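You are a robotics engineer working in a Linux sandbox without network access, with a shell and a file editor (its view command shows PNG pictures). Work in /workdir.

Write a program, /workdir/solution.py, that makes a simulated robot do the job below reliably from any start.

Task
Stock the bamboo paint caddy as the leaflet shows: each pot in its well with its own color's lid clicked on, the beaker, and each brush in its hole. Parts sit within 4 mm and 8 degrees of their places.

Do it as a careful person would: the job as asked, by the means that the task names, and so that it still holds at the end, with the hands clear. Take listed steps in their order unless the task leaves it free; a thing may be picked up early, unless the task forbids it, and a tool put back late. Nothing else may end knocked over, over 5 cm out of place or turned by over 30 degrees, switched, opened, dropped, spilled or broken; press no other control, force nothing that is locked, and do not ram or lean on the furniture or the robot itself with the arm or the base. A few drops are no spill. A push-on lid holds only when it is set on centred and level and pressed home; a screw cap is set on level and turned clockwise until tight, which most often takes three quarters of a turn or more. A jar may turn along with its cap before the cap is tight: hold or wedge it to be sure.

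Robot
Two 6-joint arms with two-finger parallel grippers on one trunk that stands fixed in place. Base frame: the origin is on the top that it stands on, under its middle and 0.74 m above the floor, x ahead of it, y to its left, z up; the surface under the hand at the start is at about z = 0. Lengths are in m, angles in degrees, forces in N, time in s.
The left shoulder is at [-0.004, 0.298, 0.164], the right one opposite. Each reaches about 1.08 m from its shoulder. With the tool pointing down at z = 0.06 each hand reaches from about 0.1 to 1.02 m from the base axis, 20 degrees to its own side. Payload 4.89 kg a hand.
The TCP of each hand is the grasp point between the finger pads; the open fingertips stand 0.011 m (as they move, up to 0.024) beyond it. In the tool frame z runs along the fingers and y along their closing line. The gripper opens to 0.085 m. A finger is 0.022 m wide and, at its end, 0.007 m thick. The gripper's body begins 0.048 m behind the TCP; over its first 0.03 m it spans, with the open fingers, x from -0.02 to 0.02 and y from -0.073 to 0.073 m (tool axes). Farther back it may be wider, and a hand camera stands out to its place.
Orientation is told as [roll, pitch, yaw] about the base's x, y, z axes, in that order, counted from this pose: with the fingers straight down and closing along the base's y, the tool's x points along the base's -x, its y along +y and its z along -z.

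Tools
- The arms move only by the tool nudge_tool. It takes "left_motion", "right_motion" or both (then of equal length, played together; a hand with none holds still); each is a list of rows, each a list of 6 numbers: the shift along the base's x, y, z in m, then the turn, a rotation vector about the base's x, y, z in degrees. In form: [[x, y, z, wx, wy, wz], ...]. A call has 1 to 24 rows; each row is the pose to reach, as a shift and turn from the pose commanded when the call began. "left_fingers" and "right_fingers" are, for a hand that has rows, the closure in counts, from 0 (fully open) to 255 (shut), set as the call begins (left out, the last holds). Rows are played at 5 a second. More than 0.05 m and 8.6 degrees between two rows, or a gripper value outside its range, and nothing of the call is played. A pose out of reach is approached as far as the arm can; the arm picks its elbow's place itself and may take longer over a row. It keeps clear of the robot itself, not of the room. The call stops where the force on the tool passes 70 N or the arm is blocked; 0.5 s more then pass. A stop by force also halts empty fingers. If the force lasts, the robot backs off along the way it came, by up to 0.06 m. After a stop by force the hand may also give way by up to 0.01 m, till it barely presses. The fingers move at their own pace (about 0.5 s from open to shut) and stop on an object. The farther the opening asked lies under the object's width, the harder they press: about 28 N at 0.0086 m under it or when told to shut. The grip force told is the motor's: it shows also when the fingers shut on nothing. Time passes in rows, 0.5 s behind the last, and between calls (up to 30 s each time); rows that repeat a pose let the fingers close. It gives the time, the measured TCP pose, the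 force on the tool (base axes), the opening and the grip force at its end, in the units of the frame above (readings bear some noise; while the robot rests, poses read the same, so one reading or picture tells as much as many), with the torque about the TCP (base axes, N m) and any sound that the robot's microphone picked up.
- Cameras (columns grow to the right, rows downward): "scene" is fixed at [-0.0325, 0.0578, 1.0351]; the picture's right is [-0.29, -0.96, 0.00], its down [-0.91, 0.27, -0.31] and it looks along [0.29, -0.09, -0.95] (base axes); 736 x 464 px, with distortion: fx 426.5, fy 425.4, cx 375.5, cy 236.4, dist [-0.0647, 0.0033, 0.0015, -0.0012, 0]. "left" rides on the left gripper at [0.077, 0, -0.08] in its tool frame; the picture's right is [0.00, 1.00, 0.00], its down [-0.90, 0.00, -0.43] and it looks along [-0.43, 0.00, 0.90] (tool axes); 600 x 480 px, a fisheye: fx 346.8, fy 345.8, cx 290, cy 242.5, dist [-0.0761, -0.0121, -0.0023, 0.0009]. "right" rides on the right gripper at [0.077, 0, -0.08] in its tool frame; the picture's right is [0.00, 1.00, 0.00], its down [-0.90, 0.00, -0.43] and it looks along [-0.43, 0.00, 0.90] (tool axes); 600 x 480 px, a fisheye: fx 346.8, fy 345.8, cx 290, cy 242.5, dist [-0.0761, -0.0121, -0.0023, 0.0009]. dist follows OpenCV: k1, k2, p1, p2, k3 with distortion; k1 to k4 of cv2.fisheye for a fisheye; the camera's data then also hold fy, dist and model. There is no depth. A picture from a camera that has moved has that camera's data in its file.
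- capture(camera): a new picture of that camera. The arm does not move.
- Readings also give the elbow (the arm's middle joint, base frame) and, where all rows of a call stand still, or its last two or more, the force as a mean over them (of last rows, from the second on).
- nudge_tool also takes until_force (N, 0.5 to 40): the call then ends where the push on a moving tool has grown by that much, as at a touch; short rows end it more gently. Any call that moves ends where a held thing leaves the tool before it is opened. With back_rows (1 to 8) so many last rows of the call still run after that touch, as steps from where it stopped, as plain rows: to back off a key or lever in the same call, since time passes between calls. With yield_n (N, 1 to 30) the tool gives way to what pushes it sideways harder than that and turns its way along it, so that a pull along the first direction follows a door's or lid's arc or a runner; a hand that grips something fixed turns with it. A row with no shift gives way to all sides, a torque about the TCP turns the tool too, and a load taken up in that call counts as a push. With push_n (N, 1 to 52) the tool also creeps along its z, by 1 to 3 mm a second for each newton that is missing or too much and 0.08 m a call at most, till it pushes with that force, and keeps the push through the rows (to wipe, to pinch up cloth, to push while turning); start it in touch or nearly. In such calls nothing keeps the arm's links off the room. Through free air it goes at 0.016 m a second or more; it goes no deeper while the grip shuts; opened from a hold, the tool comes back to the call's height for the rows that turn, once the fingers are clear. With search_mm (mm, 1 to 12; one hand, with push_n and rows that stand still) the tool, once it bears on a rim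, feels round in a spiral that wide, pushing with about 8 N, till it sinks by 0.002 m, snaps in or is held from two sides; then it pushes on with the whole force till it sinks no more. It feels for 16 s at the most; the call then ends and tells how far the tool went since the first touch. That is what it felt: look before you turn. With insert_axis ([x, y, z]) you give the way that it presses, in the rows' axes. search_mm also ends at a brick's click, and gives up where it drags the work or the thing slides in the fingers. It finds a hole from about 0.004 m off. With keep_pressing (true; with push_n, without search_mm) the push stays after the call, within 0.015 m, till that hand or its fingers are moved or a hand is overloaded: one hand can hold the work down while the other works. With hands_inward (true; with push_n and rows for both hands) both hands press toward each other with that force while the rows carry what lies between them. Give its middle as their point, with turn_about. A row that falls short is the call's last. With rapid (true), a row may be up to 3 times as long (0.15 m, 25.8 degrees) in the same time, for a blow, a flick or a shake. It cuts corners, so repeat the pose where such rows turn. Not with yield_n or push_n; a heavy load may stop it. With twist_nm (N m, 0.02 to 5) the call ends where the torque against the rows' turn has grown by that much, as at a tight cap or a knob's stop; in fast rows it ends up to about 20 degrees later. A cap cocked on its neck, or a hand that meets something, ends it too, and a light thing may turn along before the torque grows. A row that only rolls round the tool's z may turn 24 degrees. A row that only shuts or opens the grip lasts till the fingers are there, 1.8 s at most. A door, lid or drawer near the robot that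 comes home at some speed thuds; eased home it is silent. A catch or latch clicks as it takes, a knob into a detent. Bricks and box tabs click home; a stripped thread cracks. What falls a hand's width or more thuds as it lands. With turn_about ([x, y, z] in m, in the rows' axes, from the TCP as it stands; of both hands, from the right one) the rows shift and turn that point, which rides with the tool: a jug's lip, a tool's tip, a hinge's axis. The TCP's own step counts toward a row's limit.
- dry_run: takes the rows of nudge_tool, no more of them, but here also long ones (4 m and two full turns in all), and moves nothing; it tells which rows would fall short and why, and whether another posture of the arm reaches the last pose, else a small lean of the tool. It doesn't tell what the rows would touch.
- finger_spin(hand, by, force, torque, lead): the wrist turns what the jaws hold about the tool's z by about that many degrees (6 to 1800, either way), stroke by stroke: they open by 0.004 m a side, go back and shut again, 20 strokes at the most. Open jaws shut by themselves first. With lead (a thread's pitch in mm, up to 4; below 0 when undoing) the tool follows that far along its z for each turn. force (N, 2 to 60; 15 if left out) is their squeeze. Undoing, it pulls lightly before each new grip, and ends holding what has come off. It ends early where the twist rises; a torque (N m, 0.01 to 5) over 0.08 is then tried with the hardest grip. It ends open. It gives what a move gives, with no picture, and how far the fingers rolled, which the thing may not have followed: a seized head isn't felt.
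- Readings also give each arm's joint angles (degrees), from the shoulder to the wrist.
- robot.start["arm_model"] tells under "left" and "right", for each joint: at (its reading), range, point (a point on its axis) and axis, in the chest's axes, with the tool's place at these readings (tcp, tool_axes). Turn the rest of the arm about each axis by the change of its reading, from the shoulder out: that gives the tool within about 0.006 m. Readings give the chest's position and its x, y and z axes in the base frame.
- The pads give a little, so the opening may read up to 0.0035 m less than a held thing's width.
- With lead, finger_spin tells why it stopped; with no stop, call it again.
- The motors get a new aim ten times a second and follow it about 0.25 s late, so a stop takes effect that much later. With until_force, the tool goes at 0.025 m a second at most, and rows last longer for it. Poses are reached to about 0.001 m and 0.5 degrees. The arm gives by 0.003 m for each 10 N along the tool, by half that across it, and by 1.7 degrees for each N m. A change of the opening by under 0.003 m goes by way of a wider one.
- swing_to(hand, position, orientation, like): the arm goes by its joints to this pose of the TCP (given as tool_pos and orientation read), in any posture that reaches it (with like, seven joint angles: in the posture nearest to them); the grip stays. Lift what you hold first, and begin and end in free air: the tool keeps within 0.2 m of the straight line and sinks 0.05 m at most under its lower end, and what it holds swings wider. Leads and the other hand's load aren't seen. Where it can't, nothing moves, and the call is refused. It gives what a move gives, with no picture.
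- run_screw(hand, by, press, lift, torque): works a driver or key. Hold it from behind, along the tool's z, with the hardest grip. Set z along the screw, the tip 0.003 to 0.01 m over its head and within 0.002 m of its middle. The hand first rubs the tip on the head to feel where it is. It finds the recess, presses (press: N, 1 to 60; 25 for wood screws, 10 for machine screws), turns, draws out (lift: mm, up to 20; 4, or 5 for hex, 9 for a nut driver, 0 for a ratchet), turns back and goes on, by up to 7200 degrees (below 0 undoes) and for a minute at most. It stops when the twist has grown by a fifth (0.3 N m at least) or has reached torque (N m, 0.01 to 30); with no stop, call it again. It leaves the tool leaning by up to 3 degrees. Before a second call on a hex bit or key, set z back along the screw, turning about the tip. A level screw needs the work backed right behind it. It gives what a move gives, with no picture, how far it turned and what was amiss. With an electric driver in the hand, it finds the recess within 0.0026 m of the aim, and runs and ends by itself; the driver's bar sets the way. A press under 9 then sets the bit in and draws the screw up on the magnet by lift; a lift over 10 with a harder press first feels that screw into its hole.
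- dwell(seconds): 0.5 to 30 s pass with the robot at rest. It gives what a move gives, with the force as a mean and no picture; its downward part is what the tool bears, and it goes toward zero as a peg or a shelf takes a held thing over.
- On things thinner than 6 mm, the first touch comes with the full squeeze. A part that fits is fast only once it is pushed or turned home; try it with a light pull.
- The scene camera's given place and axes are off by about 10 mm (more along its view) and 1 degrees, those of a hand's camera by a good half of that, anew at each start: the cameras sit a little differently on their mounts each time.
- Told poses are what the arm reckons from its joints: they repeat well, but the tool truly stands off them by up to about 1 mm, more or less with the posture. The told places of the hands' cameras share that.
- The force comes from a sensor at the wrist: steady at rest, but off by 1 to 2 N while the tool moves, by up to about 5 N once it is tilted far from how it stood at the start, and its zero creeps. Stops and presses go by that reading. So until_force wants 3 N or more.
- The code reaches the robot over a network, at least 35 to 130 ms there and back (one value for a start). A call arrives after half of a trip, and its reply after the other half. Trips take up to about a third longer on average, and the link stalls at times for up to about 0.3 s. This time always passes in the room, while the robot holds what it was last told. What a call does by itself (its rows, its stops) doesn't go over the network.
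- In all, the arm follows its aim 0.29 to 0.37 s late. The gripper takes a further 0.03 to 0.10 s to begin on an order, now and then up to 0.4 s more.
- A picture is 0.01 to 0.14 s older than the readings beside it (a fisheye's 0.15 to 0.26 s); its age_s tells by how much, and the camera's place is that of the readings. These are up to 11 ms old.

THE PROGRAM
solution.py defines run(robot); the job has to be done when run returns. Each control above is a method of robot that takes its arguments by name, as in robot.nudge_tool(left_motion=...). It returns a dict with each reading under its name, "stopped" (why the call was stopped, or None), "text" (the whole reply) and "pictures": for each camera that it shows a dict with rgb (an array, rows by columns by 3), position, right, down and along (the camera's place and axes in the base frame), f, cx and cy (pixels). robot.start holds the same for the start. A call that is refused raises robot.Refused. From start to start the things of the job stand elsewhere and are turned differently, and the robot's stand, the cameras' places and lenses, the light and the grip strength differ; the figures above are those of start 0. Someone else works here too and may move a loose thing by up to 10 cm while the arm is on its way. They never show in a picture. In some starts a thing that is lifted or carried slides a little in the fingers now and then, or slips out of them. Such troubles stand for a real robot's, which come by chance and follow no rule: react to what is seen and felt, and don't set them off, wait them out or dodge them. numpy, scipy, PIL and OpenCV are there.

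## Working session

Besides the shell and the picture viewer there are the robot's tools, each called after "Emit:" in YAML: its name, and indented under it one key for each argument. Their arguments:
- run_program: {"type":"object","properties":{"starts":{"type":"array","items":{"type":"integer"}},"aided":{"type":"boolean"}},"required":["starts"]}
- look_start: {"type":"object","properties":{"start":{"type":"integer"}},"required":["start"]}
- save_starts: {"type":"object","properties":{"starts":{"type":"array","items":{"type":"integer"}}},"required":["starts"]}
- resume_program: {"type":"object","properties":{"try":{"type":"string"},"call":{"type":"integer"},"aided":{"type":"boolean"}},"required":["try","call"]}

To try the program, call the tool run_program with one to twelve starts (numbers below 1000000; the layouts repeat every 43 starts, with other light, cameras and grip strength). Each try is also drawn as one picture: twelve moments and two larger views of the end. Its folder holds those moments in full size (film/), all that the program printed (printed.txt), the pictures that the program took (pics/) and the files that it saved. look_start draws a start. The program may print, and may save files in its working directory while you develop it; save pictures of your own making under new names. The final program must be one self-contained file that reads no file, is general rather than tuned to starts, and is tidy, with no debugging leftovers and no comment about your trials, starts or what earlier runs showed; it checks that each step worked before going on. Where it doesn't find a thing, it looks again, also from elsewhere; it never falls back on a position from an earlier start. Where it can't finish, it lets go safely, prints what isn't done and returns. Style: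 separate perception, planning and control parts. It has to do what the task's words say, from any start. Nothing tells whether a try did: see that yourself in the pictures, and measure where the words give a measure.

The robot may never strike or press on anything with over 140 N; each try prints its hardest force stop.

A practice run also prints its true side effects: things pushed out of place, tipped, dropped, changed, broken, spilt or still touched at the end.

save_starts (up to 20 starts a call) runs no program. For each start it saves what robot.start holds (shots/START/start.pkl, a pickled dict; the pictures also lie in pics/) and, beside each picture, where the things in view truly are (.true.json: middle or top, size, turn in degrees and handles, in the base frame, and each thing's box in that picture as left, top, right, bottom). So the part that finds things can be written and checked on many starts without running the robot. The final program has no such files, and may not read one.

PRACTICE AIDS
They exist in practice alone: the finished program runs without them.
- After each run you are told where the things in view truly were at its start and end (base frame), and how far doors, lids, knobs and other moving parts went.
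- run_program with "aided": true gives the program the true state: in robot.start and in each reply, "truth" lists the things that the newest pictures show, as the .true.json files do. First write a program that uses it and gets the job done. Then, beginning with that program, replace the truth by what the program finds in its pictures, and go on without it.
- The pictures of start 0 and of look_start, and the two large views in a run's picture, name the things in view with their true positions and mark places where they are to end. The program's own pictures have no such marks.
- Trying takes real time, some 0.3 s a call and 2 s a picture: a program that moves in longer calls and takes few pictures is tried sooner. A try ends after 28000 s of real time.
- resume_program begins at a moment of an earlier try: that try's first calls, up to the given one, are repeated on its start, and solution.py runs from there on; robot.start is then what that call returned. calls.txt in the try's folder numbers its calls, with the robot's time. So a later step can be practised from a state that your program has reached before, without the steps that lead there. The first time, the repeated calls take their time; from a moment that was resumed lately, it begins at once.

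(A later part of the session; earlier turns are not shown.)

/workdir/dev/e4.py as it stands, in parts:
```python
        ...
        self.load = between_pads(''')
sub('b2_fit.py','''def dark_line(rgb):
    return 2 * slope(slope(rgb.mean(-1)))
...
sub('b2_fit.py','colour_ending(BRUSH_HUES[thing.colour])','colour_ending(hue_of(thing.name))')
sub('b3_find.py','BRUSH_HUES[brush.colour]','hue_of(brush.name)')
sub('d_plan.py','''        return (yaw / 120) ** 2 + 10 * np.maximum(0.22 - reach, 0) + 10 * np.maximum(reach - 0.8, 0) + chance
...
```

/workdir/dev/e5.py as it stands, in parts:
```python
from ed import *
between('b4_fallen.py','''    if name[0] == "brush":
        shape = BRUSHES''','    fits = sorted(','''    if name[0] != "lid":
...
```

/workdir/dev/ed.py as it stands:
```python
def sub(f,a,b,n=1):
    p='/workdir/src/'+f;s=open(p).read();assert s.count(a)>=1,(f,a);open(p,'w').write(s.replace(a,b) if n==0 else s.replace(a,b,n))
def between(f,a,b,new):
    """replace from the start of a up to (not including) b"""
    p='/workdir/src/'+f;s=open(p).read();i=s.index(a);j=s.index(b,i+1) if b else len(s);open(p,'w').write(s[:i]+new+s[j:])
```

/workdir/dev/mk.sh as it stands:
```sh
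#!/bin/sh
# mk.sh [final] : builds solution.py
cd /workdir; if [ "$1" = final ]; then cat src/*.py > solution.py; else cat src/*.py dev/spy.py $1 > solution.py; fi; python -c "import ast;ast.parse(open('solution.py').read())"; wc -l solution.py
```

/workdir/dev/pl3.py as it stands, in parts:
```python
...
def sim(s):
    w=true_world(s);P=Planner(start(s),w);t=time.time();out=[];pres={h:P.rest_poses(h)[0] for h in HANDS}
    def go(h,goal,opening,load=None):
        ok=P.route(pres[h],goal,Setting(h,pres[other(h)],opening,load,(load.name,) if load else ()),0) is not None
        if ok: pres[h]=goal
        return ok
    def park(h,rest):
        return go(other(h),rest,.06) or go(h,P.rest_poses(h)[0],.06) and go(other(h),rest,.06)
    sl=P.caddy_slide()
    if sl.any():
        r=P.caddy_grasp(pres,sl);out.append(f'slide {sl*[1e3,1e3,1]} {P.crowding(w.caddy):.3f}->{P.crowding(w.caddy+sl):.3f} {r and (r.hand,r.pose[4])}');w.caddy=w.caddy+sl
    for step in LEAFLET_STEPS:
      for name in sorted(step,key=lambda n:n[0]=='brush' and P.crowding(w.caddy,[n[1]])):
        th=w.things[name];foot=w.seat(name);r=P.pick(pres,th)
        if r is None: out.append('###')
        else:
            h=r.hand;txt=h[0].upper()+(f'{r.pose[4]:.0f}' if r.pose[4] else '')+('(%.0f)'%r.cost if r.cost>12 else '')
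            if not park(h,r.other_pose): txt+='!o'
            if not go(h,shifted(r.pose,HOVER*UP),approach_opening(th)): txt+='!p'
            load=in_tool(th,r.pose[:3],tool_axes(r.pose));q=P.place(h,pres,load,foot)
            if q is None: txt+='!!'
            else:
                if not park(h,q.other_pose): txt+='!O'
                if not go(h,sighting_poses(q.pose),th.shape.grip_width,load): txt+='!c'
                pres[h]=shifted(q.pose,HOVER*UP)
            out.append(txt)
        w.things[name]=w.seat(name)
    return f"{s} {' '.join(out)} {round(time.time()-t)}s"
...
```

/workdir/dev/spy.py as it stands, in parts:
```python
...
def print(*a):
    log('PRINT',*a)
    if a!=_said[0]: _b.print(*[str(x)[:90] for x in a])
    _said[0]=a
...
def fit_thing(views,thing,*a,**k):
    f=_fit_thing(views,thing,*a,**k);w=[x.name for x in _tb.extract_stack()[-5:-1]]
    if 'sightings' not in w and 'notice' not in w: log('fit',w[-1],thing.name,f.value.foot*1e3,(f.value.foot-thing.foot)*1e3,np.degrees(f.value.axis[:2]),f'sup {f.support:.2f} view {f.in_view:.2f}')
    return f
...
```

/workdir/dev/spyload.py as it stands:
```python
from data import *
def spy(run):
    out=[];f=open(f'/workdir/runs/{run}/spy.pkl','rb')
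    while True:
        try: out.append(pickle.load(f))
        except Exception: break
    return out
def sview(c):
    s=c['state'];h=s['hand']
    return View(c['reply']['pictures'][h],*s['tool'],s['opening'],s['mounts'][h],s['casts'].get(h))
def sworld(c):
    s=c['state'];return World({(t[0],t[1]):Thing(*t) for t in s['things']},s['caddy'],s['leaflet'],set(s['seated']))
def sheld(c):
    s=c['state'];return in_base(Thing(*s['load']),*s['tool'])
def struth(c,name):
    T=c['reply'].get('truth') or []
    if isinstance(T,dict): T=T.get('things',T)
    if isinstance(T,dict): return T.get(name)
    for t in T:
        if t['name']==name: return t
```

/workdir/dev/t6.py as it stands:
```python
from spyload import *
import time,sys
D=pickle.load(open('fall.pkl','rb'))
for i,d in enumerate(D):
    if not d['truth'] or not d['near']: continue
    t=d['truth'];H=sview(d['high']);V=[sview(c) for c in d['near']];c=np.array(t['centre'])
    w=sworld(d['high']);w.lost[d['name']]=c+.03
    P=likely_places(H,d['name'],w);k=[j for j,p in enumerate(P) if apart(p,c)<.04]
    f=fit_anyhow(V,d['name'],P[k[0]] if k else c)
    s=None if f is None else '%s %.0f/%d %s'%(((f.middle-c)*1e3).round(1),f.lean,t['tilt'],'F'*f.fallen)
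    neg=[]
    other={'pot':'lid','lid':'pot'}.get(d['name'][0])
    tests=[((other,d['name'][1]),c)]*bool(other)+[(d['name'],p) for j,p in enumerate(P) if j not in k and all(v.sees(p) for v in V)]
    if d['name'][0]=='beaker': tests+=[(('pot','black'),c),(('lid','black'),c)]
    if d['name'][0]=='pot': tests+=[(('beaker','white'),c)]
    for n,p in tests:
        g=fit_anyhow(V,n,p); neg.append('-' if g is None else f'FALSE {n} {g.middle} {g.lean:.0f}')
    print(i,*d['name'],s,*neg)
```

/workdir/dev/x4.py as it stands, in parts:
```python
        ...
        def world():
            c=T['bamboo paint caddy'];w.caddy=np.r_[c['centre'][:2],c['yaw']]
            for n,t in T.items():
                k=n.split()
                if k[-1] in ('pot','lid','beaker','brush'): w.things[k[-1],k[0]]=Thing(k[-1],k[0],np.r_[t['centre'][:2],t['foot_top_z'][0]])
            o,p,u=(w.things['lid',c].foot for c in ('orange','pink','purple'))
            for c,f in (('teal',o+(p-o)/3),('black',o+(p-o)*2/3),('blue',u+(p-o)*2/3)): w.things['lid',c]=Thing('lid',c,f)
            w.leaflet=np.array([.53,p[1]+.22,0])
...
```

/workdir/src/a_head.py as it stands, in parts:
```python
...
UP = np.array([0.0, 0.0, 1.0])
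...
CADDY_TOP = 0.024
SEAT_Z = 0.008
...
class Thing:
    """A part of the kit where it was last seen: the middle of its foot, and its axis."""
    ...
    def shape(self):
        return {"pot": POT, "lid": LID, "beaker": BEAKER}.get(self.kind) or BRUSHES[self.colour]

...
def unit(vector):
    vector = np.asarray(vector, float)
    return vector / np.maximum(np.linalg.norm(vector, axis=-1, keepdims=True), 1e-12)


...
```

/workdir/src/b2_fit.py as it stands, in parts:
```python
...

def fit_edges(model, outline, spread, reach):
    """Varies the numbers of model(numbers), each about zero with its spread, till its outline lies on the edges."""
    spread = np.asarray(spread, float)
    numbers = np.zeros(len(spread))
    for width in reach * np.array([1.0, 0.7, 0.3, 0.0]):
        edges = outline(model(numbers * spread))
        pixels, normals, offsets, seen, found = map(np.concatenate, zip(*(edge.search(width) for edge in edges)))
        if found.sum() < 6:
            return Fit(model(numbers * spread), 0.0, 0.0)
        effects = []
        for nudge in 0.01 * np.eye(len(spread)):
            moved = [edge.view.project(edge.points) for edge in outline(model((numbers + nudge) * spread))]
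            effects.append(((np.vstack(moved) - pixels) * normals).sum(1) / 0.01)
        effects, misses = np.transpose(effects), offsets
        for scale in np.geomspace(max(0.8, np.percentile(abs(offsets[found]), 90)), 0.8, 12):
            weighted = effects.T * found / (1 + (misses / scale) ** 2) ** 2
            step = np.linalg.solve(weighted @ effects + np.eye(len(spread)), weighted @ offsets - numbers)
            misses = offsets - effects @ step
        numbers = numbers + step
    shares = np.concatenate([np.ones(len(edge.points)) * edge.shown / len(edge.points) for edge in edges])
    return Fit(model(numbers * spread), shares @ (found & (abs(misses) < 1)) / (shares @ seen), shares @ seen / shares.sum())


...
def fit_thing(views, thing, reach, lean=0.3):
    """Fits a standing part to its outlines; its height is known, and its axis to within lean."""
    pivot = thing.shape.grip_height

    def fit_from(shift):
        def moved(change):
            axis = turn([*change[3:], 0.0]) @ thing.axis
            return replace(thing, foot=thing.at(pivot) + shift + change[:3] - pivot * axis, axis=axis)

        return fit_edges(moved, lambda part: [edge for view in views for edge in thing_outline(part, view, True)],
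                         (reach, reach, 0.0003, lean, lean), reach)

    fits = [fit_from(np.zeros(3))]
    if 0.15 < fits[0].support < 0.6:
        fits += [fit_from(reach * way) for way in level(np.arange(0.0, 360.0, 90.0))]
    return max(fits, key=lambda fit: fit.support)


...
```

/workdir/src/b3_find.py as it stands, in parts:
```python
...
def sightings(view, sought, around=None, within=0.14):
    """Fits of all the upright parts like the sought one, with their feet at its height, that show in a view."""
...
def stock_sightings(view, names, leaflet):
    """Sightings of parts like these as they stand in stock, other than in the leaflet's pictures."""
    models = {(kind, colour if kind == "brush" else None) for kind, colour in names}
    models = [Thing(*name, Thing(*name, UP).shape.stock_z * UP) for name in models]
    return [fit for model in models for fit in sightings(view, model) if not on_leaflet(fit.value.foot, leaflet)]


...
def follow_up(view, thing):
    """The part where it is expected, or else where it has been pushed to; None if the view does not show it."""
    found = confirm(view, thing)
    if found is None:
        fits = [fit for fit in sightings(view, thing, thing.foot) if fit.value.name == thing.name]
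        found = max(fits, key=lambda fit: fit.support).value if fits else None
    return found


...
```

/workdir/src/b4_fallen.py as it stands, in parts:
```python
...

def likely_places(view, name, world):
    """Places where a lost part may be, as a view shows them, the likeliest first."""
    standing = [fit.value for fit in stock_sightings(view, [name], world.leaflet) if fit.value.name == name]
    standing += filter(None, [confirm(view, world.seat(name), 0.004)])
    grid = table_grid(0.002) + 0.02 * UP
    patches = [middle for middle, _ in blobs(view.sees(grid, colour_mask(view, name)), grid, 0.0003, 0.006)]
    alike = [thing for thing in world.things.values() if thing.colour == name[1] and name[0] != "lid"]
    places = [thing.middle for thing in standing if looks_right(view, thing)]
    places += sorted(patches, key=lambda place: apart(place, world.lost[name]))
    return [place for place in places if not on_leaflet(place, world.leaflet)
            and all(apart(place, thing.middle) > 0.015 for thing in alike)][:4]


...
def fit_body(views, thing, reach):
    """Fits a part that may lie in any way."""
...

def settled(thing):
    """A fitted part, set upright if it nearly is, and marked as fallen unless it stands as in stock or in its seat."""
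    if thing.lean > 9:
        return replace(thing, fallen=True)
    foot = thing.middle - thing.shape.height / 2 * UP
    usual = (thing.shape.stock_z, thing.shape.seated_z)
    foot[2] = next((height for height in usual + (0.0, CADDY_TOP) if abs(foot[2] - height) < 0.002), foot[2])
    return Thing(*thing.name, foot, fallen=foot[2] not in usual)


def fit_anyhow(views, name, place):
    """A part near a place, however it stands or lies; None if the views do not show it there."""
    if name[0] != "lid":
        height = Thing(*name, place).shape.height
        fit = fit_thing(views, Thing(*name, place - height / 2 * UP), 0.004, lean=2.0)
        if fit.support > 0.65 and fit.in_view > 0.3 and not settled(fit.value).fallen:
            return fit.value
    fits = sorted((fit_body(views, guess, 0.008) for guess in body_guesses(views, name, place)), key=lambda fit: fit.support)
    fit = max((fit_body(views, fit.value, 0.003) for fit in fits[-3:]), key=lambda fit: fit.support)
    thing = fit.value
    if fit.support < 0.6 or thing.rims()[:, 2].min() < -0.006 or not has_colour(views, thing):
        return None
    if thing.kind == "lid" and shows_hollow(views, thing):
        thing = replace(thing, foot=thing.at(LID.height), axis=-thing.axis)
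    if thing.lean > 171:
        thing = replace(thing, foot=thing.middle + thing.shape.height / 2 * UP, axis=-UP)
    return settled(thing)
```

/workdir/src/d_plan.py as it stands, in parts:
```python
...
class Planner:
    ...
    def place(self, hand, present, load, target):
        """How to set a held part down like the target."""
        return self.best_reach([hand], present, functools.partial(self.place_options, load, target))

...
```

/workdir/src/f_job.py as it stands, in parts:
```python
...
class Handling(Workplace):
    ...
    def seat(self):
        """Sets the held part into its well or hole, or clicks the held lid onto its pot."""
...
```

```bash
cd /workdir/dev; sh mk.sh; grep -B9 "held thing left" ../runs/018_start3/spy.txt | head -11 | cut -c1-150; cat > e10.py <<'E'
from ed import *
F='b4_fallen.py'
sub(F,'''    standing = [fit.value for fit in stock_sightings(view, [name], world.leaflet) if fit.value.name == name]
''','''    fits = [fit for height in standing_heights(name) for fit in sightings(view, Thing(*name, height * UP))]
    standing = [fit.value for fit in sorted(fits, key=lambda fit: -fit.support) if fit.value.name == name][:1]
''')
sub(F,'''def likely_places''','''def standing_heights(name):
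    return sorted({0.0, Thing(*name, UP).shape.stock_z, CADDY_TOP})


def likely_places''')
between(F,'def settled','def fit_anyhow','''def settled(thing):
    """A fitted part, set upright or on its head if it nearly is, and marked as fallen unless it stands as in stock or in its seat."""
    if thing.lean < 5 or thing.kind != "brush" and not 9 < thing.lean < 171:
        axis = thing.axis if thing.kind == "brush" else np.sign(thing.axis[2]) * UP
        thing = replace(thing, foot=thing.middle - thing.shape.height / 2 * axis, axis=axis)
    usual = [thing.shape.stock_z, thing.shape.seated_z]
    height = min(usual + standing_heights(thing.name), key=lambda height: abs(height - thing.foot[2]))
    if thing.lean < 5 and abs(height - thing.foot[2]) < 0.002:
        return replace(thing, foot=np.r_[thing.foot[:2], height], fallen=height not in usual)
    return replace(thing, fallen=True)


''')
sub(F,'''and fit.in_view > 0.3 and not settled(fit.value).fallen:
            return fit.value''','''and fit.in_view > 0.3:
            return settled(fit.value)''')
sub(F,'''    if thing.lean > 171:
        thing = replace(thing, foot=thing.middle + thing.shape.height / 2 * UP, axis=-UP)
''','')
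E
python e10.py; cat > t8.py <<'E'
from spyload import *
for r,name in (('018_start3',('brush','green')),('018_start3',('brush','red')),('018_start8',('brush','red'))):
    L=open(f'../runs/{r}/spy.txt').read().split('\n');i=[i for i,l in enumerate(L) if f'DROP {name}' in l][0];n=int(L[i-1].split()[0])
    C=[c for c in spy(r) if c['name']=='capture' and c['n']>n][:16]
    for j,c in enumerate(C):
        if 'look_round' in c['state']['where']: continue
        w=sworld(c);t=[t for t in c['reply']['truth'] if t['name'].startswith(name[1]) and 'brush' in t['name']]
        if not t: continue
        m=np.array(t[0]['centre']);w.lost[name]=m;v=sview(c)
        P=likely_places(v,name,w);V=[sview(c) for c in C if 'look_round' in c['state']['where']][:3]
        print(r,name,j,'elev %.2f'%unit(v.eye-m)[2],[(p-m).round(3) for p in P[:2]],P and fit_anyhow(V,name,P[0]))
E
OMP_NUM_THREADS=1 python t8.py | cut -c1-220; OMP_NUM_THREADS=1 python t6.py | grep -i "none\|false\| 0/0.* F\|brush"
```

```text
2116 solution.py
97 dry_run
98 188.9 r 13 [0.5343, -0.0125, 0.1816] [0.0, 0.0, 31.9] F [0.3, -0.2, 0.2] w 0.0125 18.3
99 192.1 r 12 [0.3598, 0.2806, 0.1868] [-0.4, -0.1, 59.9] F [0.2, -0.1, 0.3] w 0.0125 17.9
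100 dry_run right hand would fall short: row 16, 17, 18, 19 (row 16: joint 3 at its end (1 is at the shoulder); short by 0.004 m and 3.0 degrees; no c
101 dry_run right hand would fall short: row 21, 22, 23, 24 (row 21: the arm is stretched; short by 0.008 m and 6.0 degrees; no clear posture reaches 
102 dry_run right hand would fall short: row 20, 21, 22, 23, 24 (row 20: joint 3 at its end (1 is at the shoulder); short by 0.01 m and 4.0 degrees; n
   # PRINT blue brush: the right hand has no clear path
103 194.0 r 4 [0.36, 0.2805, 0.1868] [0.1, -0.1, 59.9] F [0.1, 0.5, 0.0] w 0.0125 18.8
104 dry_run
105 197.4 r 17 [0.3803, -0.1225, 0.1934] [0.3, -0.2, 28.8] F [0.3, 1.1, 0.0] w 0.0029 0.1 stopped in row 14 (right hand): the held thing left the tool
   # PRINT blue brush: stopped in row 14 (right hand): the held thing left the tool; the commanded pose is now the measured one
018_start3 ('brush', 'green') 0 elev 0.93 [array([ 0.,  0., -0.])] Thing(kind='brush', colour='green', foot=array([ 0.16, -0.04,  0.  ]), axis=array([ 0., -0.,  1.]), fallen=True)
018_start3 ('brush', 'green') 7 elev 0.90 [array([-0.,  0., -0.]), array([ 0.  ,  0.01, -0.05])] Thing(kind='brush', colour='green', foot=array([ 0.16, -0.04,  0.  ]), axis=array([ 0., -0.,  1.]), fallen=True)
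018_start3 ('brush', 'green') 8 elev 0.97 [array([0.  , 0.  , 0.01])] None
018_start3 ('brush', 'green') 9 elev 0.86 [array([ 0., -0., -0.]), array([-0.01,  0.01, -0.05])] Thing(kind='brush', colour='green', foot=array([ 0.16, -0.04,  0.  ]), axis=array([ 0., -0.,  1.]), fallen=True)
018_start3 ('brush', 'green') 10 elev 0.74 [] []
018_start3 ('brush', 'green') 11 elev 0.86 [array([ 0.25,  0.53, -0.05])] None
018_start3 ('brush', 'green') 15 elev 0.80 [] []
018_start3 ('brush', 'red') 0 elev 0.93 [array([ 0.,  0., -0.]), array([ 0.01,  0.01, -0.06])] Thing(kind='brush', colour='red', foot=array([0.36, 0.24, 0.  ]), axis=array([ 0.01, -0.01,  1.  ]), fallen=True)
018_start3 ('brush', 'red') 13 elev 0.85 [array([ 0.,  0., -0.]), array([ 0.01, -0.02, -0.06])] Thing(kind='brush', colour='red', foot=array([0.36, 0.24, 0.  ]), axis=array([ 0.01, -0.01,  1.  ]), fallen=True)
018_start8 ('brush', 'red') 0 elev 0.93 [array([-0., -0., -0.]), array([ 0.  ,  0.01, -0.06])] Thing(kind='brush', colour='red', foot=array([0.16, 0.08, 0.  ]), axis=array([ 0., -0.,  1.]), fallen=True)
018_start8 ('brush', 'red') 7 elev 0.80 [array([ 0.,  0., -0.]), array([ 0.  ,  0.03, -0.06])] Thing(kind='brush', colour='red', foot=array([0.16, 0.08, 0.  ]), axis=array([ 0., -0.,  1.]), fallen=True)
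018_start8 ('brush', 'red') 11 elev 1.00 [array([ 0.1 ,  0.3 , -0.06])] None
018_start8 ('brush', 'red') 15 elev 0.75 [array([-0., -0., -0.]), array([-0.02,  0.03, -0.06])] Thing(kind='brush', colour='red', foot=array([0.16, 0.08, 0.  ]), axis=array([ 0., -0.,  1.]), fallen=True)
2 pot orange [-0.1 -0.2 -0. ] 0/0 F - -
7 lid purple [-0.2 -1.1  0.1] 0/0 F -
17 lid purple [0.  0.4 0.2] 0/0 F - -
22 brush blue [-0.4  0.4 -0.5] 90/89 F
23 brush green [ 1.4 -1.1 -6. ] 1/0 F
24 brush red [ 0.4 -0.1 -0.9] 95/95 F
30 lid blue [0.3 1.2 0.2] 0/0 F -
34 lid yellow [ 0.2 -0.7  0.2] 0/0 F - -
36 brush blue None
37 brush green [-0.1  0.4 -0.4] 90/90 F
38 brush red [ 1.4 -0.1 -0.1] 3/3 
```

```bash
cd /workdir/dev; cat > e11.py <<'E'
from ed import *
F='b4_fallen.py'
sub(F,'''        height = Thing(*name, place).shape.height
        fit = fit_thing(views, Thing(*name, place - height / 2 * UP), 0.004, lean=2.0)
''','''        fit = best_of(fit_thing(views, Thing(*name, np.r_[place[:2], height]), 0.004, lean=2.0)
                      for height in standing_heights(name) + [SEAT_Z])
''')
sub(F,'fit = max((fit_body(views, fit.value, 0.003) for fit in fits[-3:]), key=lambda fit: fit.support)','fit = best_of(fit_body(views, fit.value, 0.003) for fit in fits[-3:])')
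sub('b2_fit.py','    return max(fits, key=lambda fit: fit.support)','    return best_of(fits)')
sub('b3_find.py','max(fits, key=lambda fit: fit.support).value','best_of(fits).value')
sub('b2_fit.py','''def fit_edges(''','''def best_of(fits):
    return max(fits, key=lambda fit: fit.support)


def fit_edges(''')
E
python e11.py; sed -i "s/if 'sightings' not in w and/if 'best_of' not in w and 'sightings' not in w and/" spy.py; OMP_NUM_THREADS=1 python t6.py | grep -v " lid "; sh mk.sh; cd ..; python -c "import solution"
```

```text
0 pot black [-0.4 -0.6  0. ] 0/0  - -
1 pot purple [-0.5  0.2  0.1] 79/81 F - -
2 pot orange [-0.1 -0.2 -0. ] 0/0 F - -
3 pot yellow [-0.1 -0.4 -1. ] 81/81 F - -
11 beaker white [-0.5 -0.1  0. ] 0/0  - - -
12 pot pink [ 0.2  0.6 -0.2] 82/81 F - -
13 pot yellow [0.8 0.6 0.1] 37/38 F - -
21 beaker white [-0.1  0.5  0. ] 0/0  - - -
22 brush blue [-0.4  0.4 -0.5] 90/89 F
23 brush green [ 0.5 -0.9 -0. ] 1/0 
24 brush red [ 0.4 -0.1 -0.9] 95/95 F
25 pot blue [-0.5  1.  -0.1] 180/180 F - -
26 pot pink [ 0.7  0.6 -0.3] 180/180 F - -
27 pot orange [-0.5  1.1  0.3] 82/81 F - -
35 beaker white [ 0.2 -0.2 -0.5] 84/84 F - - - - -
36 brush blue None
37 brush green [-0.1  0.4 -0.4] 90/90 F
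38 brush red [ 1.4 -0.1 -0.1] 3/3 
2125 solution.py
```

Emit:
run_program:
  starts: [49,55,61,67,50,63]

```text
start 49: the program ran to its end; ended at 663 s after 432 calls; force stops 0; side effects: none; picture: runs/019_start49/film.png
truly, at the start (base frame, m): bamboo paint caddy middle [0.183, -0.115, 0.012], turned -96.0 degrees; yellow paint pot middle [0.238, 0.206, 0.018], turned -71.0 degrees; orange paint pot middle [0.294, 0.094, 0.018], turned 49.0 degrees; purple paint pot middle [0.427, -0.145, 0.018], turned -26.0 degrees; blue paint pot middle [0.444, 0.044, 0.018], turned -165.0 degrees; teal paint pot middle [0.501, 0.223, 0.018], turned 3.0 degrees; black paint pot middle [0.479, 0.133, 0.018], turned 60.0 degrees; white beaker middle [0.342, -0.182, 0.031], turned -32.0 degrees; red mop brush middle [0.271, -0.498, 0.081], turned -86.0 degrees; green filbert brush middle [0.211, -0.502, 0.076], turned -86.0 degrees; blue detail brush middle [0.331, -0.494, 0.071], turned -86.0 degrees; yellow pot lid middle [0.277, -0.418, 0.024], turned -92.0 degrees; orange pot lid middle [0.201, -0.338, 0.024], turned -92.0 degrees; pink pot lid middle [0.435, -0.345, 0.024], turned -92.0 degrees; purple pot lid middle [0.199, -0.416, 0.024], turned -92.0 degrees; blue pot lid middle [0.355, -0.42, 0.024], turned -92.0 degrees
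truly, at the end (base frame, m): bamboo paint caddy middle [0.184, -0.111, 0.012], turned -94.0 degrees; pink paint pot middle [0.145, -0.114, 0.026], turned -74.0 degrees; purple paint pot middle [0.141, -0.178, 0.026], turned -6.0 degrees; teal paint pot middle [0.222, -0.056, 0.026], turned 3.0 degrees; black paint pot middle [0.217, -0.12, 0.026], turned 58.0 degrees; white beaker middle [0.212, -0.187, 0.039], turned -32.0 degrees; red mop brush middle [0.219, -0.248, 0.083], turned -106.0 degrees; green filbert brush middle [0.174, -0.245, 0.078], turned -6.0 degrees; blue detail brush middle [0.128, -0.241, 0.073], turned -66.0 degrees; yellow pot lid middle [0.155, 0.014, 0.043], turned -82.0 degrees; orange pot lid middle [0.151, -0.049, 0.043], turned -42.0 degrees; pink pot lid middle [0.145, -0.114, 0.043], turned -102.0 degrees; purple pot lid middle [0.141, -0.178, 0.043], turned -21.0 degrees; blue pot lid middle [0.227, 0.01, 0.043], turned 17.0 degrees; teal pot lid middle [0.222, -0.056, 0.043], turned -82.0 degrees; black pot lid middle [0.217, -0.12, 0.043], turned -102.0 degrees
The caddy is stocked.

start 55: the program ran to its end; ended at 757 s after 475 calls; force stops 0; side effects: none; picture: runs/019_start55/film.png
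truly, at the start (base frame, m): bamboo paint caddy middle [0.202, -0.186, 0.012], turned -170.0 degrees; yellow paint pot middle [0.114, 0.082, 0.018], turned -127.0 degrees; orange paint pot middle [0.289, -0.008, 0.018], turned -1.0 degrees; pink paint pot middle [0.293, 0.202, 0.018], turned -18.0 degrees; purple paint pot middle [0.427, -0.09, 0.018], turned -133.0 degrees; blue paint pot middle [0.328, 0.101, 0.018], turned -133.0 degrees; teal paint pot middle [0.231, 0.067, 0.018], turned -119.0 degrees; black paint pot middle [0.113, -0.021, 0.018], turned 92.0 degrees; white beaker middle [0.61, 0.065, 0.031], turned 45.0 degrees; red mop brush middle [0.339, -0.546, 0.081], turned -86.0 degrees; green filbert brush middle [0.279, -0.55, 0.076], turned -86.0 degrees; blue detail brush middle [0.399, -0.542, 0.071], turned -86.0 degrees; yellow pot lid middle [0.289, -0.463, 0.024], turned -93.0 degrees; orange pot lid middle [0.216, -0.38, 0.024], turned -93.0 degrees; pink pot lid middle [0.45, -0.394, 0.024], turned -93.0 degrees; purple pot lid middle [0.211, -0.458, 0.024], turned -93.0 degrees
truly, at the end (base frame, m): bamboo paint caddy middle [0.205, -0.181, 0.012], turned -173.0 degrees; yellow paint pot middle [0.324, -0.129, 0.026], turned 172.0 degrees; orange paint pot middle [0.26, -0.136, 0.026], turned -12.0 degrees; pink paint pot middle [0.195, -0.144, 0.026], turned -38.0 degrees; purple paint pot middle [0.13, -0.152, 0.026], turned -113.0 degrees; blue paint pot middle [0.333, -0.2, 0.026], turned -163.0 degrees; black paint pot middle [0.203, -0.215, 0.026], turned 101.0 degrees; white beaker middle [0.137, -0.224, 0.039], turned -35.0 degrees; red mop brush middle [0.078, -0.243, 0.083], turned -6.0 degrees; green filbert brush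 middle [0.073, -0.197, 0.078], turned 34.0 degrees; blue detail brush middle [0.067, -0.151, 0.073], turned -5.0 degrees; yellow pot lid middle [0.324, -0.129, 0.043], turned -54.0 degrees; orange pot lid middle [0.26, -0.136, 0.043], turned -3.0 degrees; pink pot lid middle [0.195, -0.144, 0.043], turned -33.0 degrees; purple pot lid middle [0.13, -0.152, 0.043], turned 7.0 degrees; blue pot lid middle [0.333, -0.2, 0.043], turned 17.0 degrees
The caddy is stocked.

start 61: the program ran to its end; ended at 689 s after 429 calls; force stops 1, the hardest at 70 N; side effects: none; picture: runs/019_start61/film.png
truly, at the start (base frame, m): bamboo paint caddy middle [0.264, -0.175, 0.012], turned 177.0 degrees; yellow paint pot middle [0.129, 0.004, 0.018], turned 124.0 degrees; orange paint pot middle [0.345, 0.011, 0.018], turned -152.0 degrees; pink paint pot middle [0.469, 0.1, 0.018], turned -162.0 degrees; purple paint pot middle [0.101, 0.128, 0.018], turned -3.0 degrees; blue paint pot middle [0.3, 0.181, 0.018], turned 2.0 degrees; teal paint pot middle [0.265, 0.103, 0.018], turned -97.0 degrees; black paint pot middle [0.568, 0.246, 0.018], turned 67.0 degrees; white beaker middle [0.227, 0.007, 0.031], turned 77.0 degrees; red mop brush middle [0.486, -0.494, 0.081], turned -94.0 degrees; green filbert brush middle [0.426, -0.49, 0.076], turned -94.0 degrees; blue detail brush middle [0.546, -0.498, 0.071], turned -94.0 degrees; yellow pot lid middle [0.34, -0.403, 0.024], turned -94.0 degrees; orange pot lid middle [0.268, -0.319, 0.024], turned -94.0 degrees; pink pot lid middle [0.501, -0.337, 0.024], turned -94.0 degrees; purple pot lid middle [0.262, -0.397, 0.024], turned -94.0 degrees
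truly, at the end (base frame, m): bamboo paint caddy middle [0.263, -0.166, 0.012], turned 169.0 degrees; yellow paint pot middle [0.393, -0.152, 0.026], turned 114.0 degrees; orange paint pot middle [0.329, -0.14, 0.026], turned -163.0 degrees; pink paint pot middle [0.265, -0.128, 0.026], turned -171.0 degrees; purple paint pot middle [0.201, -0.116, 0.026], turned -3.0 degrees; blue paint pot middle [0.379, -0.223, 0.026], turned -48.0 degrees; teal paint pot middle [0.316, -0.21, 0.026], turned -127.0 degrees; black paint pot middle [0.251, -0.198, 0.026], turned 47.0 degrees; white beaker middle [0.184, -0.185, 0.039], turned 56.0 degrees; red mop brush middle [0.123, -0.186, 0.083], turned -4.0 degrees; green filbert brush middle [0.132, -0.14, 0.078], turned -14.0 degrees; yellow pot lid middle [0.393, -0.152, 0.043], turned -84.0 degrees; orange pot lid middle [0.329, -0.14, 0.043], turned -84.0 degrees; pink pot lid middle [0.265, -0.128, 0.043], turned -94.0 degrees; purple pot lid middle [0.201, -0.116, 0.043], turned -94.0 degrees; blue pot lid middle [0.379, -0.223, 0.043], turned -35.0 degrees
The caddy is stocked.

start 67: the program ran to its end; ended at 666 s after 422 calls; force stops 0; side effects: none; picture: runs/019_start67/film.png
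truly, at the start (base frame, m): bamboo paint caddy middle [0.271, -0.079, 0.012], turned 2.0 degrees; yellow paint pot middle [0.349, 0.313, 0.018], turned 63.0 degrees; orange paint pot middle [0.269, 0.308, 0.018], turned 141.0 degrees; pink paint pot middle [0.296, 0.142, 0.018], turned 41.0 degrees; purple paint pot middle [0.091, 0.056, 0.018], turned 112.0 degrees; blue paint pot middle [0.195, 0.166, 0.018], turned -77.0 degrees; teal paint pot middle [0.118, 0.236, 0.018], turned -33.0 degrees; black paint pot middle [0.38, 0.058, 0.018], turned 69.0 degrees; white beaker middle [0.607, 0.175, 0.031], turned 18.0 degrees; red mop brush middle [0.262, -0.382, 0.081], turned -89.0 degrees; green filbert brush middle [0.202, -0.383, 0.076], turned -89.0 degrees; blue detail brush middle [0.322, -0.381, 0.071], turned -89.0 degrees; yellow pot lid middle [0.256, -0.312, 0.024], turned -91.0 degrees; orange pot lid middle [0.18, -0.232, 0.024], turned -91.0 degrees; pink pot lid middle [0.414, -0.238, 0.024], turned -91.0 degrees; purple pot lid middle [0.178, -0.31, 0.024], turned -91.0 degrees
truly, at the end (base frame, m): bamboo paint caddy middle [0.271, -0.079, 0.012], turned 2.0 degrees; yellow paint pot middle [0.149, -0.122, 0.026], turned 53.0 degrees; orange paint pot middle [0.213, -0.12, 0.026], turned 121.0 degrees; pink paint pot middle [0.279, -0.118, 0.026], turned 21.0 degrees; purple paint pot middle [0.344, -0.115, 0.026], turned 62.0 degrees; blue paint pot middle [0.146, -0.051, 0.026], turned -85.0 degrees; teal paint pot middle [0.211, -0.048, 0.026], turned -92.0 degrees; black paint pot middle [0.276, -0.045, 0.026], turned 69.0 degrees; white beaker middle [0.344, -0.042, 0.039], turned 18.0 degrees; red mop brush middle [0.404, -0.028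, 0.083], turned -78.0 degrees; green filbert brush middle [0.405, -0.074, 0.078], turned 51.0 degrees; blue detail brush middle [0.407, -0.12, 0.073], turned -109.0 degrees; yellow pot lid middle [0.149, -0.122, 0.043], turned -6.0 degrees; orange pot lid middle [0.213, -0.12, 0.043], turned -61.0 degrees; pink pot lid middle [0.279, -0.118, 0.043], turned -81.0 degrees; purple pot lid middle [0.344, -0.115, 0.043], turned -32.0 degrees
The caddy is stocked.

start 50: the program ran to its end; ended at 717 s after 442 calls; force stops 0; side effects: none; picture: runs/019_start50/film.png
truly, at the start (base frame, m): bamboo paint caddy middle [0.359, -0.137, 0.012], turned -90.0 degrees; yellow paint pot middle [0.229, 0.028, 0.018], turned -32.0 degrees; orange paint pot middle [0.525, 0.207, 0.018], turned -94.0 degrees; pink paint pot middle [0.133, -0.128, 0.018], turned 180.0 degrees; purple paint pot middle [0.218, -0.096, 0.018], turned 176.0 degrees; blue paint pot middle [0.136, -0.003, 0.018], turned -82.0 degrees; teal paint pot middle [0.323, 0.113, 0.018], turned 106.0 degrees; black paint pot middle [0.096, 0.2, 0.018], turned -92.0 degrees; white beaker middle [0.413, 0.093, 0.031], turned 61.0 degrees; red mop brush middle [0.324, -0.546, 0.081], turned -92.0 degrees; green filbert brush middle [0.264, -0.544, 0.076], turned -92.0 degrees; blue detail brush middle [0.384, -0.548, 0.071], turned -92.0 degrees; yellow pot lid middle [0.281, -0.469, 0.024], turned -88.0 degrees; orange pot lid middle [0.201, -0.394, 0.024], turned -88.0 degrees; pink pot lid middle [0.435, -0.386, 0.024], turned -88.0 degrees; purple pot lid middle [0.203, -0.472, 0.024], turned -88.0 degrees
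truly, at the end (base frame, m): bamboo paint caddy middle [0.359, -0.137, 0.012], turned -90.0 degrees; yellow paint pot middle [0.321, -0.013, 0.026], turned -32.0 degrees; orange paint pot middle [0.32, -0.08, 0.026], turned -104.0 degrees; pink paint pot middle [0.32, -0.144, 0.026], turned 161.0 degrees; purple paint pot middle [0.322, -0.208, 0.026], turned 156.0 degrees; blue paint pot middle [0.392, -0.013, 0.026], turned 178.0 degrees; teal paint pot middle [0.392, -0.079, 0.026], turned 106.0 degrees; white beaker middle [0.394, -0.211, 0.039], turned 51.0 degrees; red mop brush middle [0.406, -0.271, 0.083], turned -22.0 degrees; green filbert brush middle [0.36, -0.272, 0.078], turned -62.0 degrees; blue detail brush middle [0.314, -0.272, 0.073], turned -62.0 degrees; yellow pot lid middle [0.321, -0.013, 0.043], turned -68.0 degrees; orange pot lid middle [0.32, -0.08, 0.043], turned 12.0 degrees; pink pot lid middle [0.32, -0.144, 0.043], turned -87.0 degrees; purple pot lid middle [0.322, -0.208, 0.043], turned 2.0 degrees; blue pot lid middle [0.392, -0.013, 0.043], turned 22.0 degrees
The caddy is stocked.

start 63: the program ran to its end; ended at 782 s after 491 calls; force stops 0; side effects: none; picture: runs/019_start63/film.png
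truly, at the start (base frame, m): bamboo paint caddy middle [0.404, -0.371, 0.012], turned -86.0 degrees; yellow paint pot middle [0.248, -0.366, 0.018], turned 172.0 degrees; orange paint pot middle [0.229, -0.282, 0.018], turned 93.0 degrees; pink paint pot middle [0.315, -0.069, 0.018], turned -134.0 degrees; purple paint pot middle [0.201, -0.065, 0.018], turned 56.0 degrees; blue paint pot middle [0.367, -0.142, 0.018], turned -82.0 degrees; teal paint pot middle [0.137, -0.254, 0.018], turned 123.0 degrees; black paint pot middle [0.132, -0.165, 0.018], turned -164.0 degrees; white beaker middle [0.461, -0.122, 0.031], turned 100.0 degrees; red mop brush middle [0.531, -0.7, 0.081], turned -76.0 degrees; green filbert brush middle [0.473, -0.714, 0.076], turned -76.0 degrees; blue detail brush middle [0.589, -0.686, 0.071], turned -76.0 degrees; yellow pot lid middle [0.242, -0.665, 0.024], turned -92.0 degrees; orange pot lid middle [0.166, -0.585, 0.024], turned -92.0 degrees; pink pot lid middle [0.4, -0.593, 0.024], turned -92.0 degrees; purple pot lid middle [0.164, -0.663, 0.024], turned -92.0 degrees
truly, at the end (base frame, m): bamboo paint caddy middle [0.404, -0.371, 0.012], turned -86.0 degrees; yellow paint pot middle [0.357, -0.251, 0.026], turned -177.0 degrees; orange paint pot middle [0.362, -0.315, 0.026], turned 104.0 degrees; pink paint pot middle [0.367, -0.38, 0.026], turned 167.0 degrees; purple paint pot middle [0.372, -0.446, 0.026], turned -23.0 degrees; blue paint pot middle [0.43, -0.245, 0.026], turned -101.0 degrees; teal paint pot middle [0.433, -0.31, 0.026], turned 82.0 degrees; black paint pot middle [0.438, -0.376, 0.026], turned 124.0 degrees; white beaker middle [0.444, -0.443, 0.039], turned 39.0 degrees; red mop brush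 middle [0.461, -0.502, 0.083], turned -56.0 degrees; green filbert brush middle [0.415, -0.506, 0.078], turned -76.0 degrees; blue detail brush middle [0.369, -0.509, 0.073], turned -116.0 degrees; yellow pot lid middle [0.357, -0.251, 0.043], turned 38.0 degrees; orange pot lid middle [0.362, -0.315, 0.043], turned -82.0 degrees; pink pot lid middle [0.367, -0.38, 0.043], turned -92.0 degrees; purple pot lid middle [0.372, -0.446, 0.043], turned -12.0 degrees
black pot: it moved while the hand came down
black pot: it needs another approach
teal pot: it has turned in the fingers
teal pot: there is no room to set it down
The caddy is stocked.
```

```bash
cd /workdir; for r in runs/019_*; do echo $r snaps $(grep -c "heard:.*snap\|heard:.*click" $r/spy.txt) thuds $(grep -c thud $r/spy.txt) brush touches $(grep -c "# touch ('brush" $r/spy.txt) reloc $(grep -c RELOC $r/spy.txt) short $(grep -c "fall short" $r/spy.txt); done; for s in 61 49 55; do grep -A12 "slide_caddy" runs/019_start$s/spy.txt | grep -v dry_run | head -9 | cut -c1-200; done
```

```text
runs/019_start49 snaps 7 thuds 0 brush touches 3 reloc 0 short 0
runs/019_start50 snaps 7 thuds 0 brush touches 3 reloc 0 short 0
runs/019_start55 snaps 7 thuds 0 brush touches 6 reloc 1 short 0
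runs/019_start61 snaps 7 thuds 0 brush touches 6 reloc 0 short 0
runs/019_start63 snaps 7 thuds 0 brush touches 3 reloc 1 short 0
runs/019_start67 snaps 7 thuds 0 brush touches 3 reloc 0 short 0
48 capture work make_room slide_caddy
   # caddy [ 263.9 -174.7  176.5]
49 109.0 r 16 [0.2578, -0.1718, 0.0347] [-0.1, 0.0, -3.2] F [-0.4, -0.3, 0.1] w 0.058 0.1
50 110.0 r 2 [0.2577, -0.1726, 0.0351] [-0.1, 0.0, -3.3] F [-0.4, 0.0, -2.4] w 0.0376 30.1 stops so far: 1, the hardest at 70 N stopped in row 1 (right hand): the force on the tool passed its limit at
51 114.8 r 20 [0.2588, -0.1615, 0.0351] [-0.2, 0.0, -12.5] F [0.6, -2.7, 1.3] w 0.0396 6.7 stops so far: 1, the hardest at 70 N
52 116.2 r 2 [0.2585, -0.1614, 0.0343] [-0.3, -0.1, -13.5] F [0.1, -0.5, 0.3] w 0.0528 0.0 stops so far: 1, the hardest at 70 N
53 118.1 r 6 [0.2584, -0.1613, 0.1097] [0.2, 0.2, -13.5] F [-0.4, 0.0, -0.4] w 0.0528 0.0 stops so far: 1, the hardest at 70 N
55 121.8 r 13 [0.2439, -0.1903, 0.3075] [0.1, 0.0, 51.5] F [1.2, -0.7, 0.4] w 0.0852 0.0 stops so far: 1, the hardest at 70 N
56 capture slide_caddy find_caddy look_at
53 capture work make_room slide_caddy
   # caddy [ 182.8 -115.   263.8]
54 116.3 r 16 [0.18, -0.1211, 0.0345] [0.2, -0.1, 84.0] F [0.2, -0.1, 0.1] w 0.058 0.0
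55 117.7 r 2 [0.1802, -0.121, 0.0348] [0.2, -0.1, 83.7] F [0.5, 1.1, 0.5] w 0.0376 20.5
56 119.3 r 20 [0.1812, -0.1161, 0.0346] [0.0, 0.0, 85.8] F [-0.2, 2.3, 0.7] w 0.0376 21.0 stopped in row 5 (right hand): the force on the tool changed by as much as was asked; the 
57 120.6 r 2 [0.1809, -0.1176, 0.0346] [0.0, -0.1, 86.3] F [-0.1, 0.2, 0.2] w 0.0527 0.0
58 122.4 r 6 [0.1807, -0.1178, 0.1098] [0.0, 0.0, 86.3] F [0.1, -0.1, -0.1] w 0.0527 0.1
60 125.0 r 9 [0.1706, -0.1416, 0.3073] [-0.2, 0.0, 68.2] F [0.2, 0.4, -0.6] w 0.0853 0.2
61 capture slide_caddy find_caddy look_at
55 capture work make_room slide_caddy
   # caddy [ 201.4 -187.1  190.7]
56 122.0 r 15 [0.1959, -0.1857, 0.0353] [0.2, 0.2, 11.0] F [0.4, 0.1, 0.5] w 0.058 0.0
57 123.2 r 2 [0.1955, -0.186, 0.0356] [0.2, 0.3, 10.9] F [-1.1, -1.0, 3.9] w 0.0376 21.2
58 125.2 r 20 [0.1992, -0.1795, 0.0346] [-0.1, -0.3, 7.0] F [0.9, 1.8, 0.2] w 0.038 21.9 stopped in row 7 (right hand): the force on the tool changed by as much as was asked; the 
59 126.4 r 2 [0.1987, -0.1805, 0.0344] [-0.1, -0.3, 7.5] F [0.4, 0.5, 0.2] w 0.0527 0.1
60 128.2 r 6 [0.1981, -0.1806, 0.1096] [-0.1, -0.2, 7.5] F [0.2, -0.3, -0.3] w 0.0527 0.1
62 131.1 r 11 [0.1883, -0.2093, 0.3076] [-0.1, -0.1, 58.5] F [0.3, 0.1, 0.1] w 0.0851 0.0
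63 capture slide_caddy find_caddy look_at
```

```bash
cd /workdir; grep -B9 -A22 "it has turned" runs/019_start63/spy.txt | grep -v dry_run | cut -c1-140
```

```text
120 capture advance fetch close_in
   # fit close_in ('pot', 'teal') [ 136.5 -253.2   -0. ] [-0. -0. -0.] [ 0. -0.] sup 0.80 view 1.00
121 233.9 r 6 [0.1366, -0.2499, 0.0424] [-0.3, 20.0, 80.1] F [0.1, 0.1, 0.3] w 0.056 0.0
122 235.9 r 2 [0.1366, -0.2498, 0.0425] [-0.3, 20.0, 80.1] F [-0.2, 0.1, 0.4] w 0.0423 39.9
123 237.9 r 6 [0.1363, -0.2498, 0.1176] [0.1, 20.1, 80.0] F [0.8, 0.4, -1.2] w 0.0423 39.4
125 241.8 r 15 [0.4693, -0.3096, 0.1396] [0.2, 19.9, 0.3] F [0.1, 0.3, -0.3] w 0.0423 39.6
126 capture stock advance seat
   # load ('pot', 'teal') moved [-0.2  0.2 -8.5] [7.3 0. ] tilt 28.0 sup 0.77
   # PRINT teal pot: it has turned in the fingers
127 243.4 r 4 [0.4693, -0.3096, 0.1396] [0.2, 19.9, 0.3] F [0.1, 0.2, -0.1] w 0.0423 39.7
   # PRINT teal pot: there is no room to set it down
128 245.0 r 4 [0.4692, -0.3095, 0.1395] [-0.3, 19.6, 0.1] F [0.2, 0.6, 0.0] w 0.0423 40.0
   # PRINT teal pot: there is no room to set it down
129 246.5 r 4 [0.4692, -0.3095, 0.1395] [-0.3, 19.6, 0.1] F [0.6, 0.7, -0.1] w 0.0423 39.3
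131 249.6 r 11 [0.2867, -0.4965, 0.1182] [0.1, 28.3, -20.1] F [1.1, 0.2, -1.0] w 0.0423 39.7
132 251.5 r 6 [0.2455, -0.4826, 0.1092] [0.1, 28.2, -20.1] F [1.5, 0.4, 0.3] w 0.0423 39.9
133 256.2 r 24 [0.2447, -0.4832, 0.0437] [0.1, 28.2, -20.1] F [0.4, -0.8, 1.2] w 0.0423 39.3 stopped in row 21 (right hand): the force on th
134 257.5 r 2 [0.2447, -0.4832, 0.0437] [0.1, 28.2, -20.1] F [-0.2, -0.2, -0.3] w 0.0508 0.0
135 259.4 r 6 [0.2444, -0.4823, 0.1182] [0.0, 28.0, -20.1] F [0.4, -0.4, 0.2] w 0.0508 0.1
137 262.0 r 8 [0.2577, -0.4869, 0.2658] [-0.1, 10.0, -18.7] F [-0.2, -0.1, 0.0] w 0.0848 0.0
138 capture relocate sweep look_at
   # fit confirm ('pot', 'teal') [ 432.3 -308.     8. ] [-1.1  1.4  0. ] [-0.  0.] sup 0.12 view 1.00
140 268.1 r 14 [0.2392, -0.5168, 0.1439] [0.2, 9.7, -88.8] F [0.0, 0.2, 0.3] w 0.0848 0.1
141 capture relocate look_round look_at
143 271.9 r 14 [0.2723, -0.4929, 0.144] [-0.1, 10.3, -18.9] F [0.1, 0.0, -0.5] w 0.0848 0.1
144 capture relocate look_round look_at
```

```bash
cd /workdir/dev; sed 's/^    sl=P.caddy_slide()/    sl=np.zeros(3);out.append(str([round(float(P.crowding(w.caddy,[c])),3) for c in BRUSHES]))/' pl3.py > pl5.py; OMP_NUM_THREADS=1 python pl5.py 5 6 12 18; cd ..; for s in 55 61; do grep "# touch ('brush\|# load ('brush\|RELOC" runs/019_start$s/spy.txt | cut -c1-120; done; grep -B12 RELOC runs/019_start55/spy.txt | grep -c .; grep "review" -A4 runs/019_start55/spy.txt | grep -c capture; sed -n "/capture.*review/,\$p" runs/019_start55/spy.txt | grep "# fit" | awk '{ if ($(NF-2)<0.6 || $NF<0.55) print }' | cut -c1-130 | head -20
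```

```text
5 [0.091, 0.054, 0.014] R R R R R R R R L R L-10 L L-10 L-10 L R(13) ### ### 18s
6 [0.017, 0.042, 0.058] L L L R R R L L L R L-20 L L L L R L-15(20) L-40(23) 17s
12 [0.078, 0.034, 0.0] R10 R R R R R R R L R L-10 R L L-10 L-10 R R(12) ### 19s
18 [0.028, 0.0, 0.0] L L L L L L L10 R R R L L L L R R R R 15s
   # load ('brush', 'blue') moved [-0.  -0.3 -0.3] [-0.1  0.1] tilt -0.2 sup 1.00
   # touch ('brush', 'blue') short 0.2 off [0.2 0.7]
   # load ('brush', 'green') moved [ 0.5  0.4 -0. ] [-0.3 -0.3] tilt -0.3 sup 1.00
   # touch ('brush', 'green') short -0.0 off [-0.  -0.1]
   # RELOCATE ('brush', 'red') (array([ 439.9, -280.8,    7.7]), 88, True) None
   # load ('brush', 'red') moved [-0.3 -0.4  0.6] [0.2 0.1] tilt -48.2 sup 1.00
   # touch ('brush', 'red') short 15.6 off [-0.   0.6]
   # touch ('brush', 'red') short 16.1 off [ 1.  -0.2]
   # touch ('brush', 'red') short 15.9 off [0.  0.6]
   # touch ('brush', 'red') short 0.2 off [-0.2 -0.1]
   # load ('brush', 'blue') moved [ 0.3 -0.3 -0.2] [-0.3  0.2] tilt -0.5 sup 1.00
   # touch ('brush', 'blue') short 0.2 off [0.1 0.2]
   # load ('brush', 'green') moved [ 0.5  0.3 -0. ] [-0.3 -0.1] tilt -0.1 sup 1.00
   # touch ('brush', 'green') short -0.3 off [0.2 0.3]
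   # load ('brush', 'red') moved [ 0.2  0.1 -0.3] [-0.2  0. ] tilt -0.5 sup 0.96
   # touch ('brush', 'red') short 13.9 off [-0.4 -0.3]
   # touch ('brush', 'red') short 16.1 off [-1.1 -0.9]
   # touch ('brush', 'red') short 18.0 off [-0.2  0.3]
   # touch ('brush', 'red') short 0.1 off [-0.1  0.4]
13
1
```

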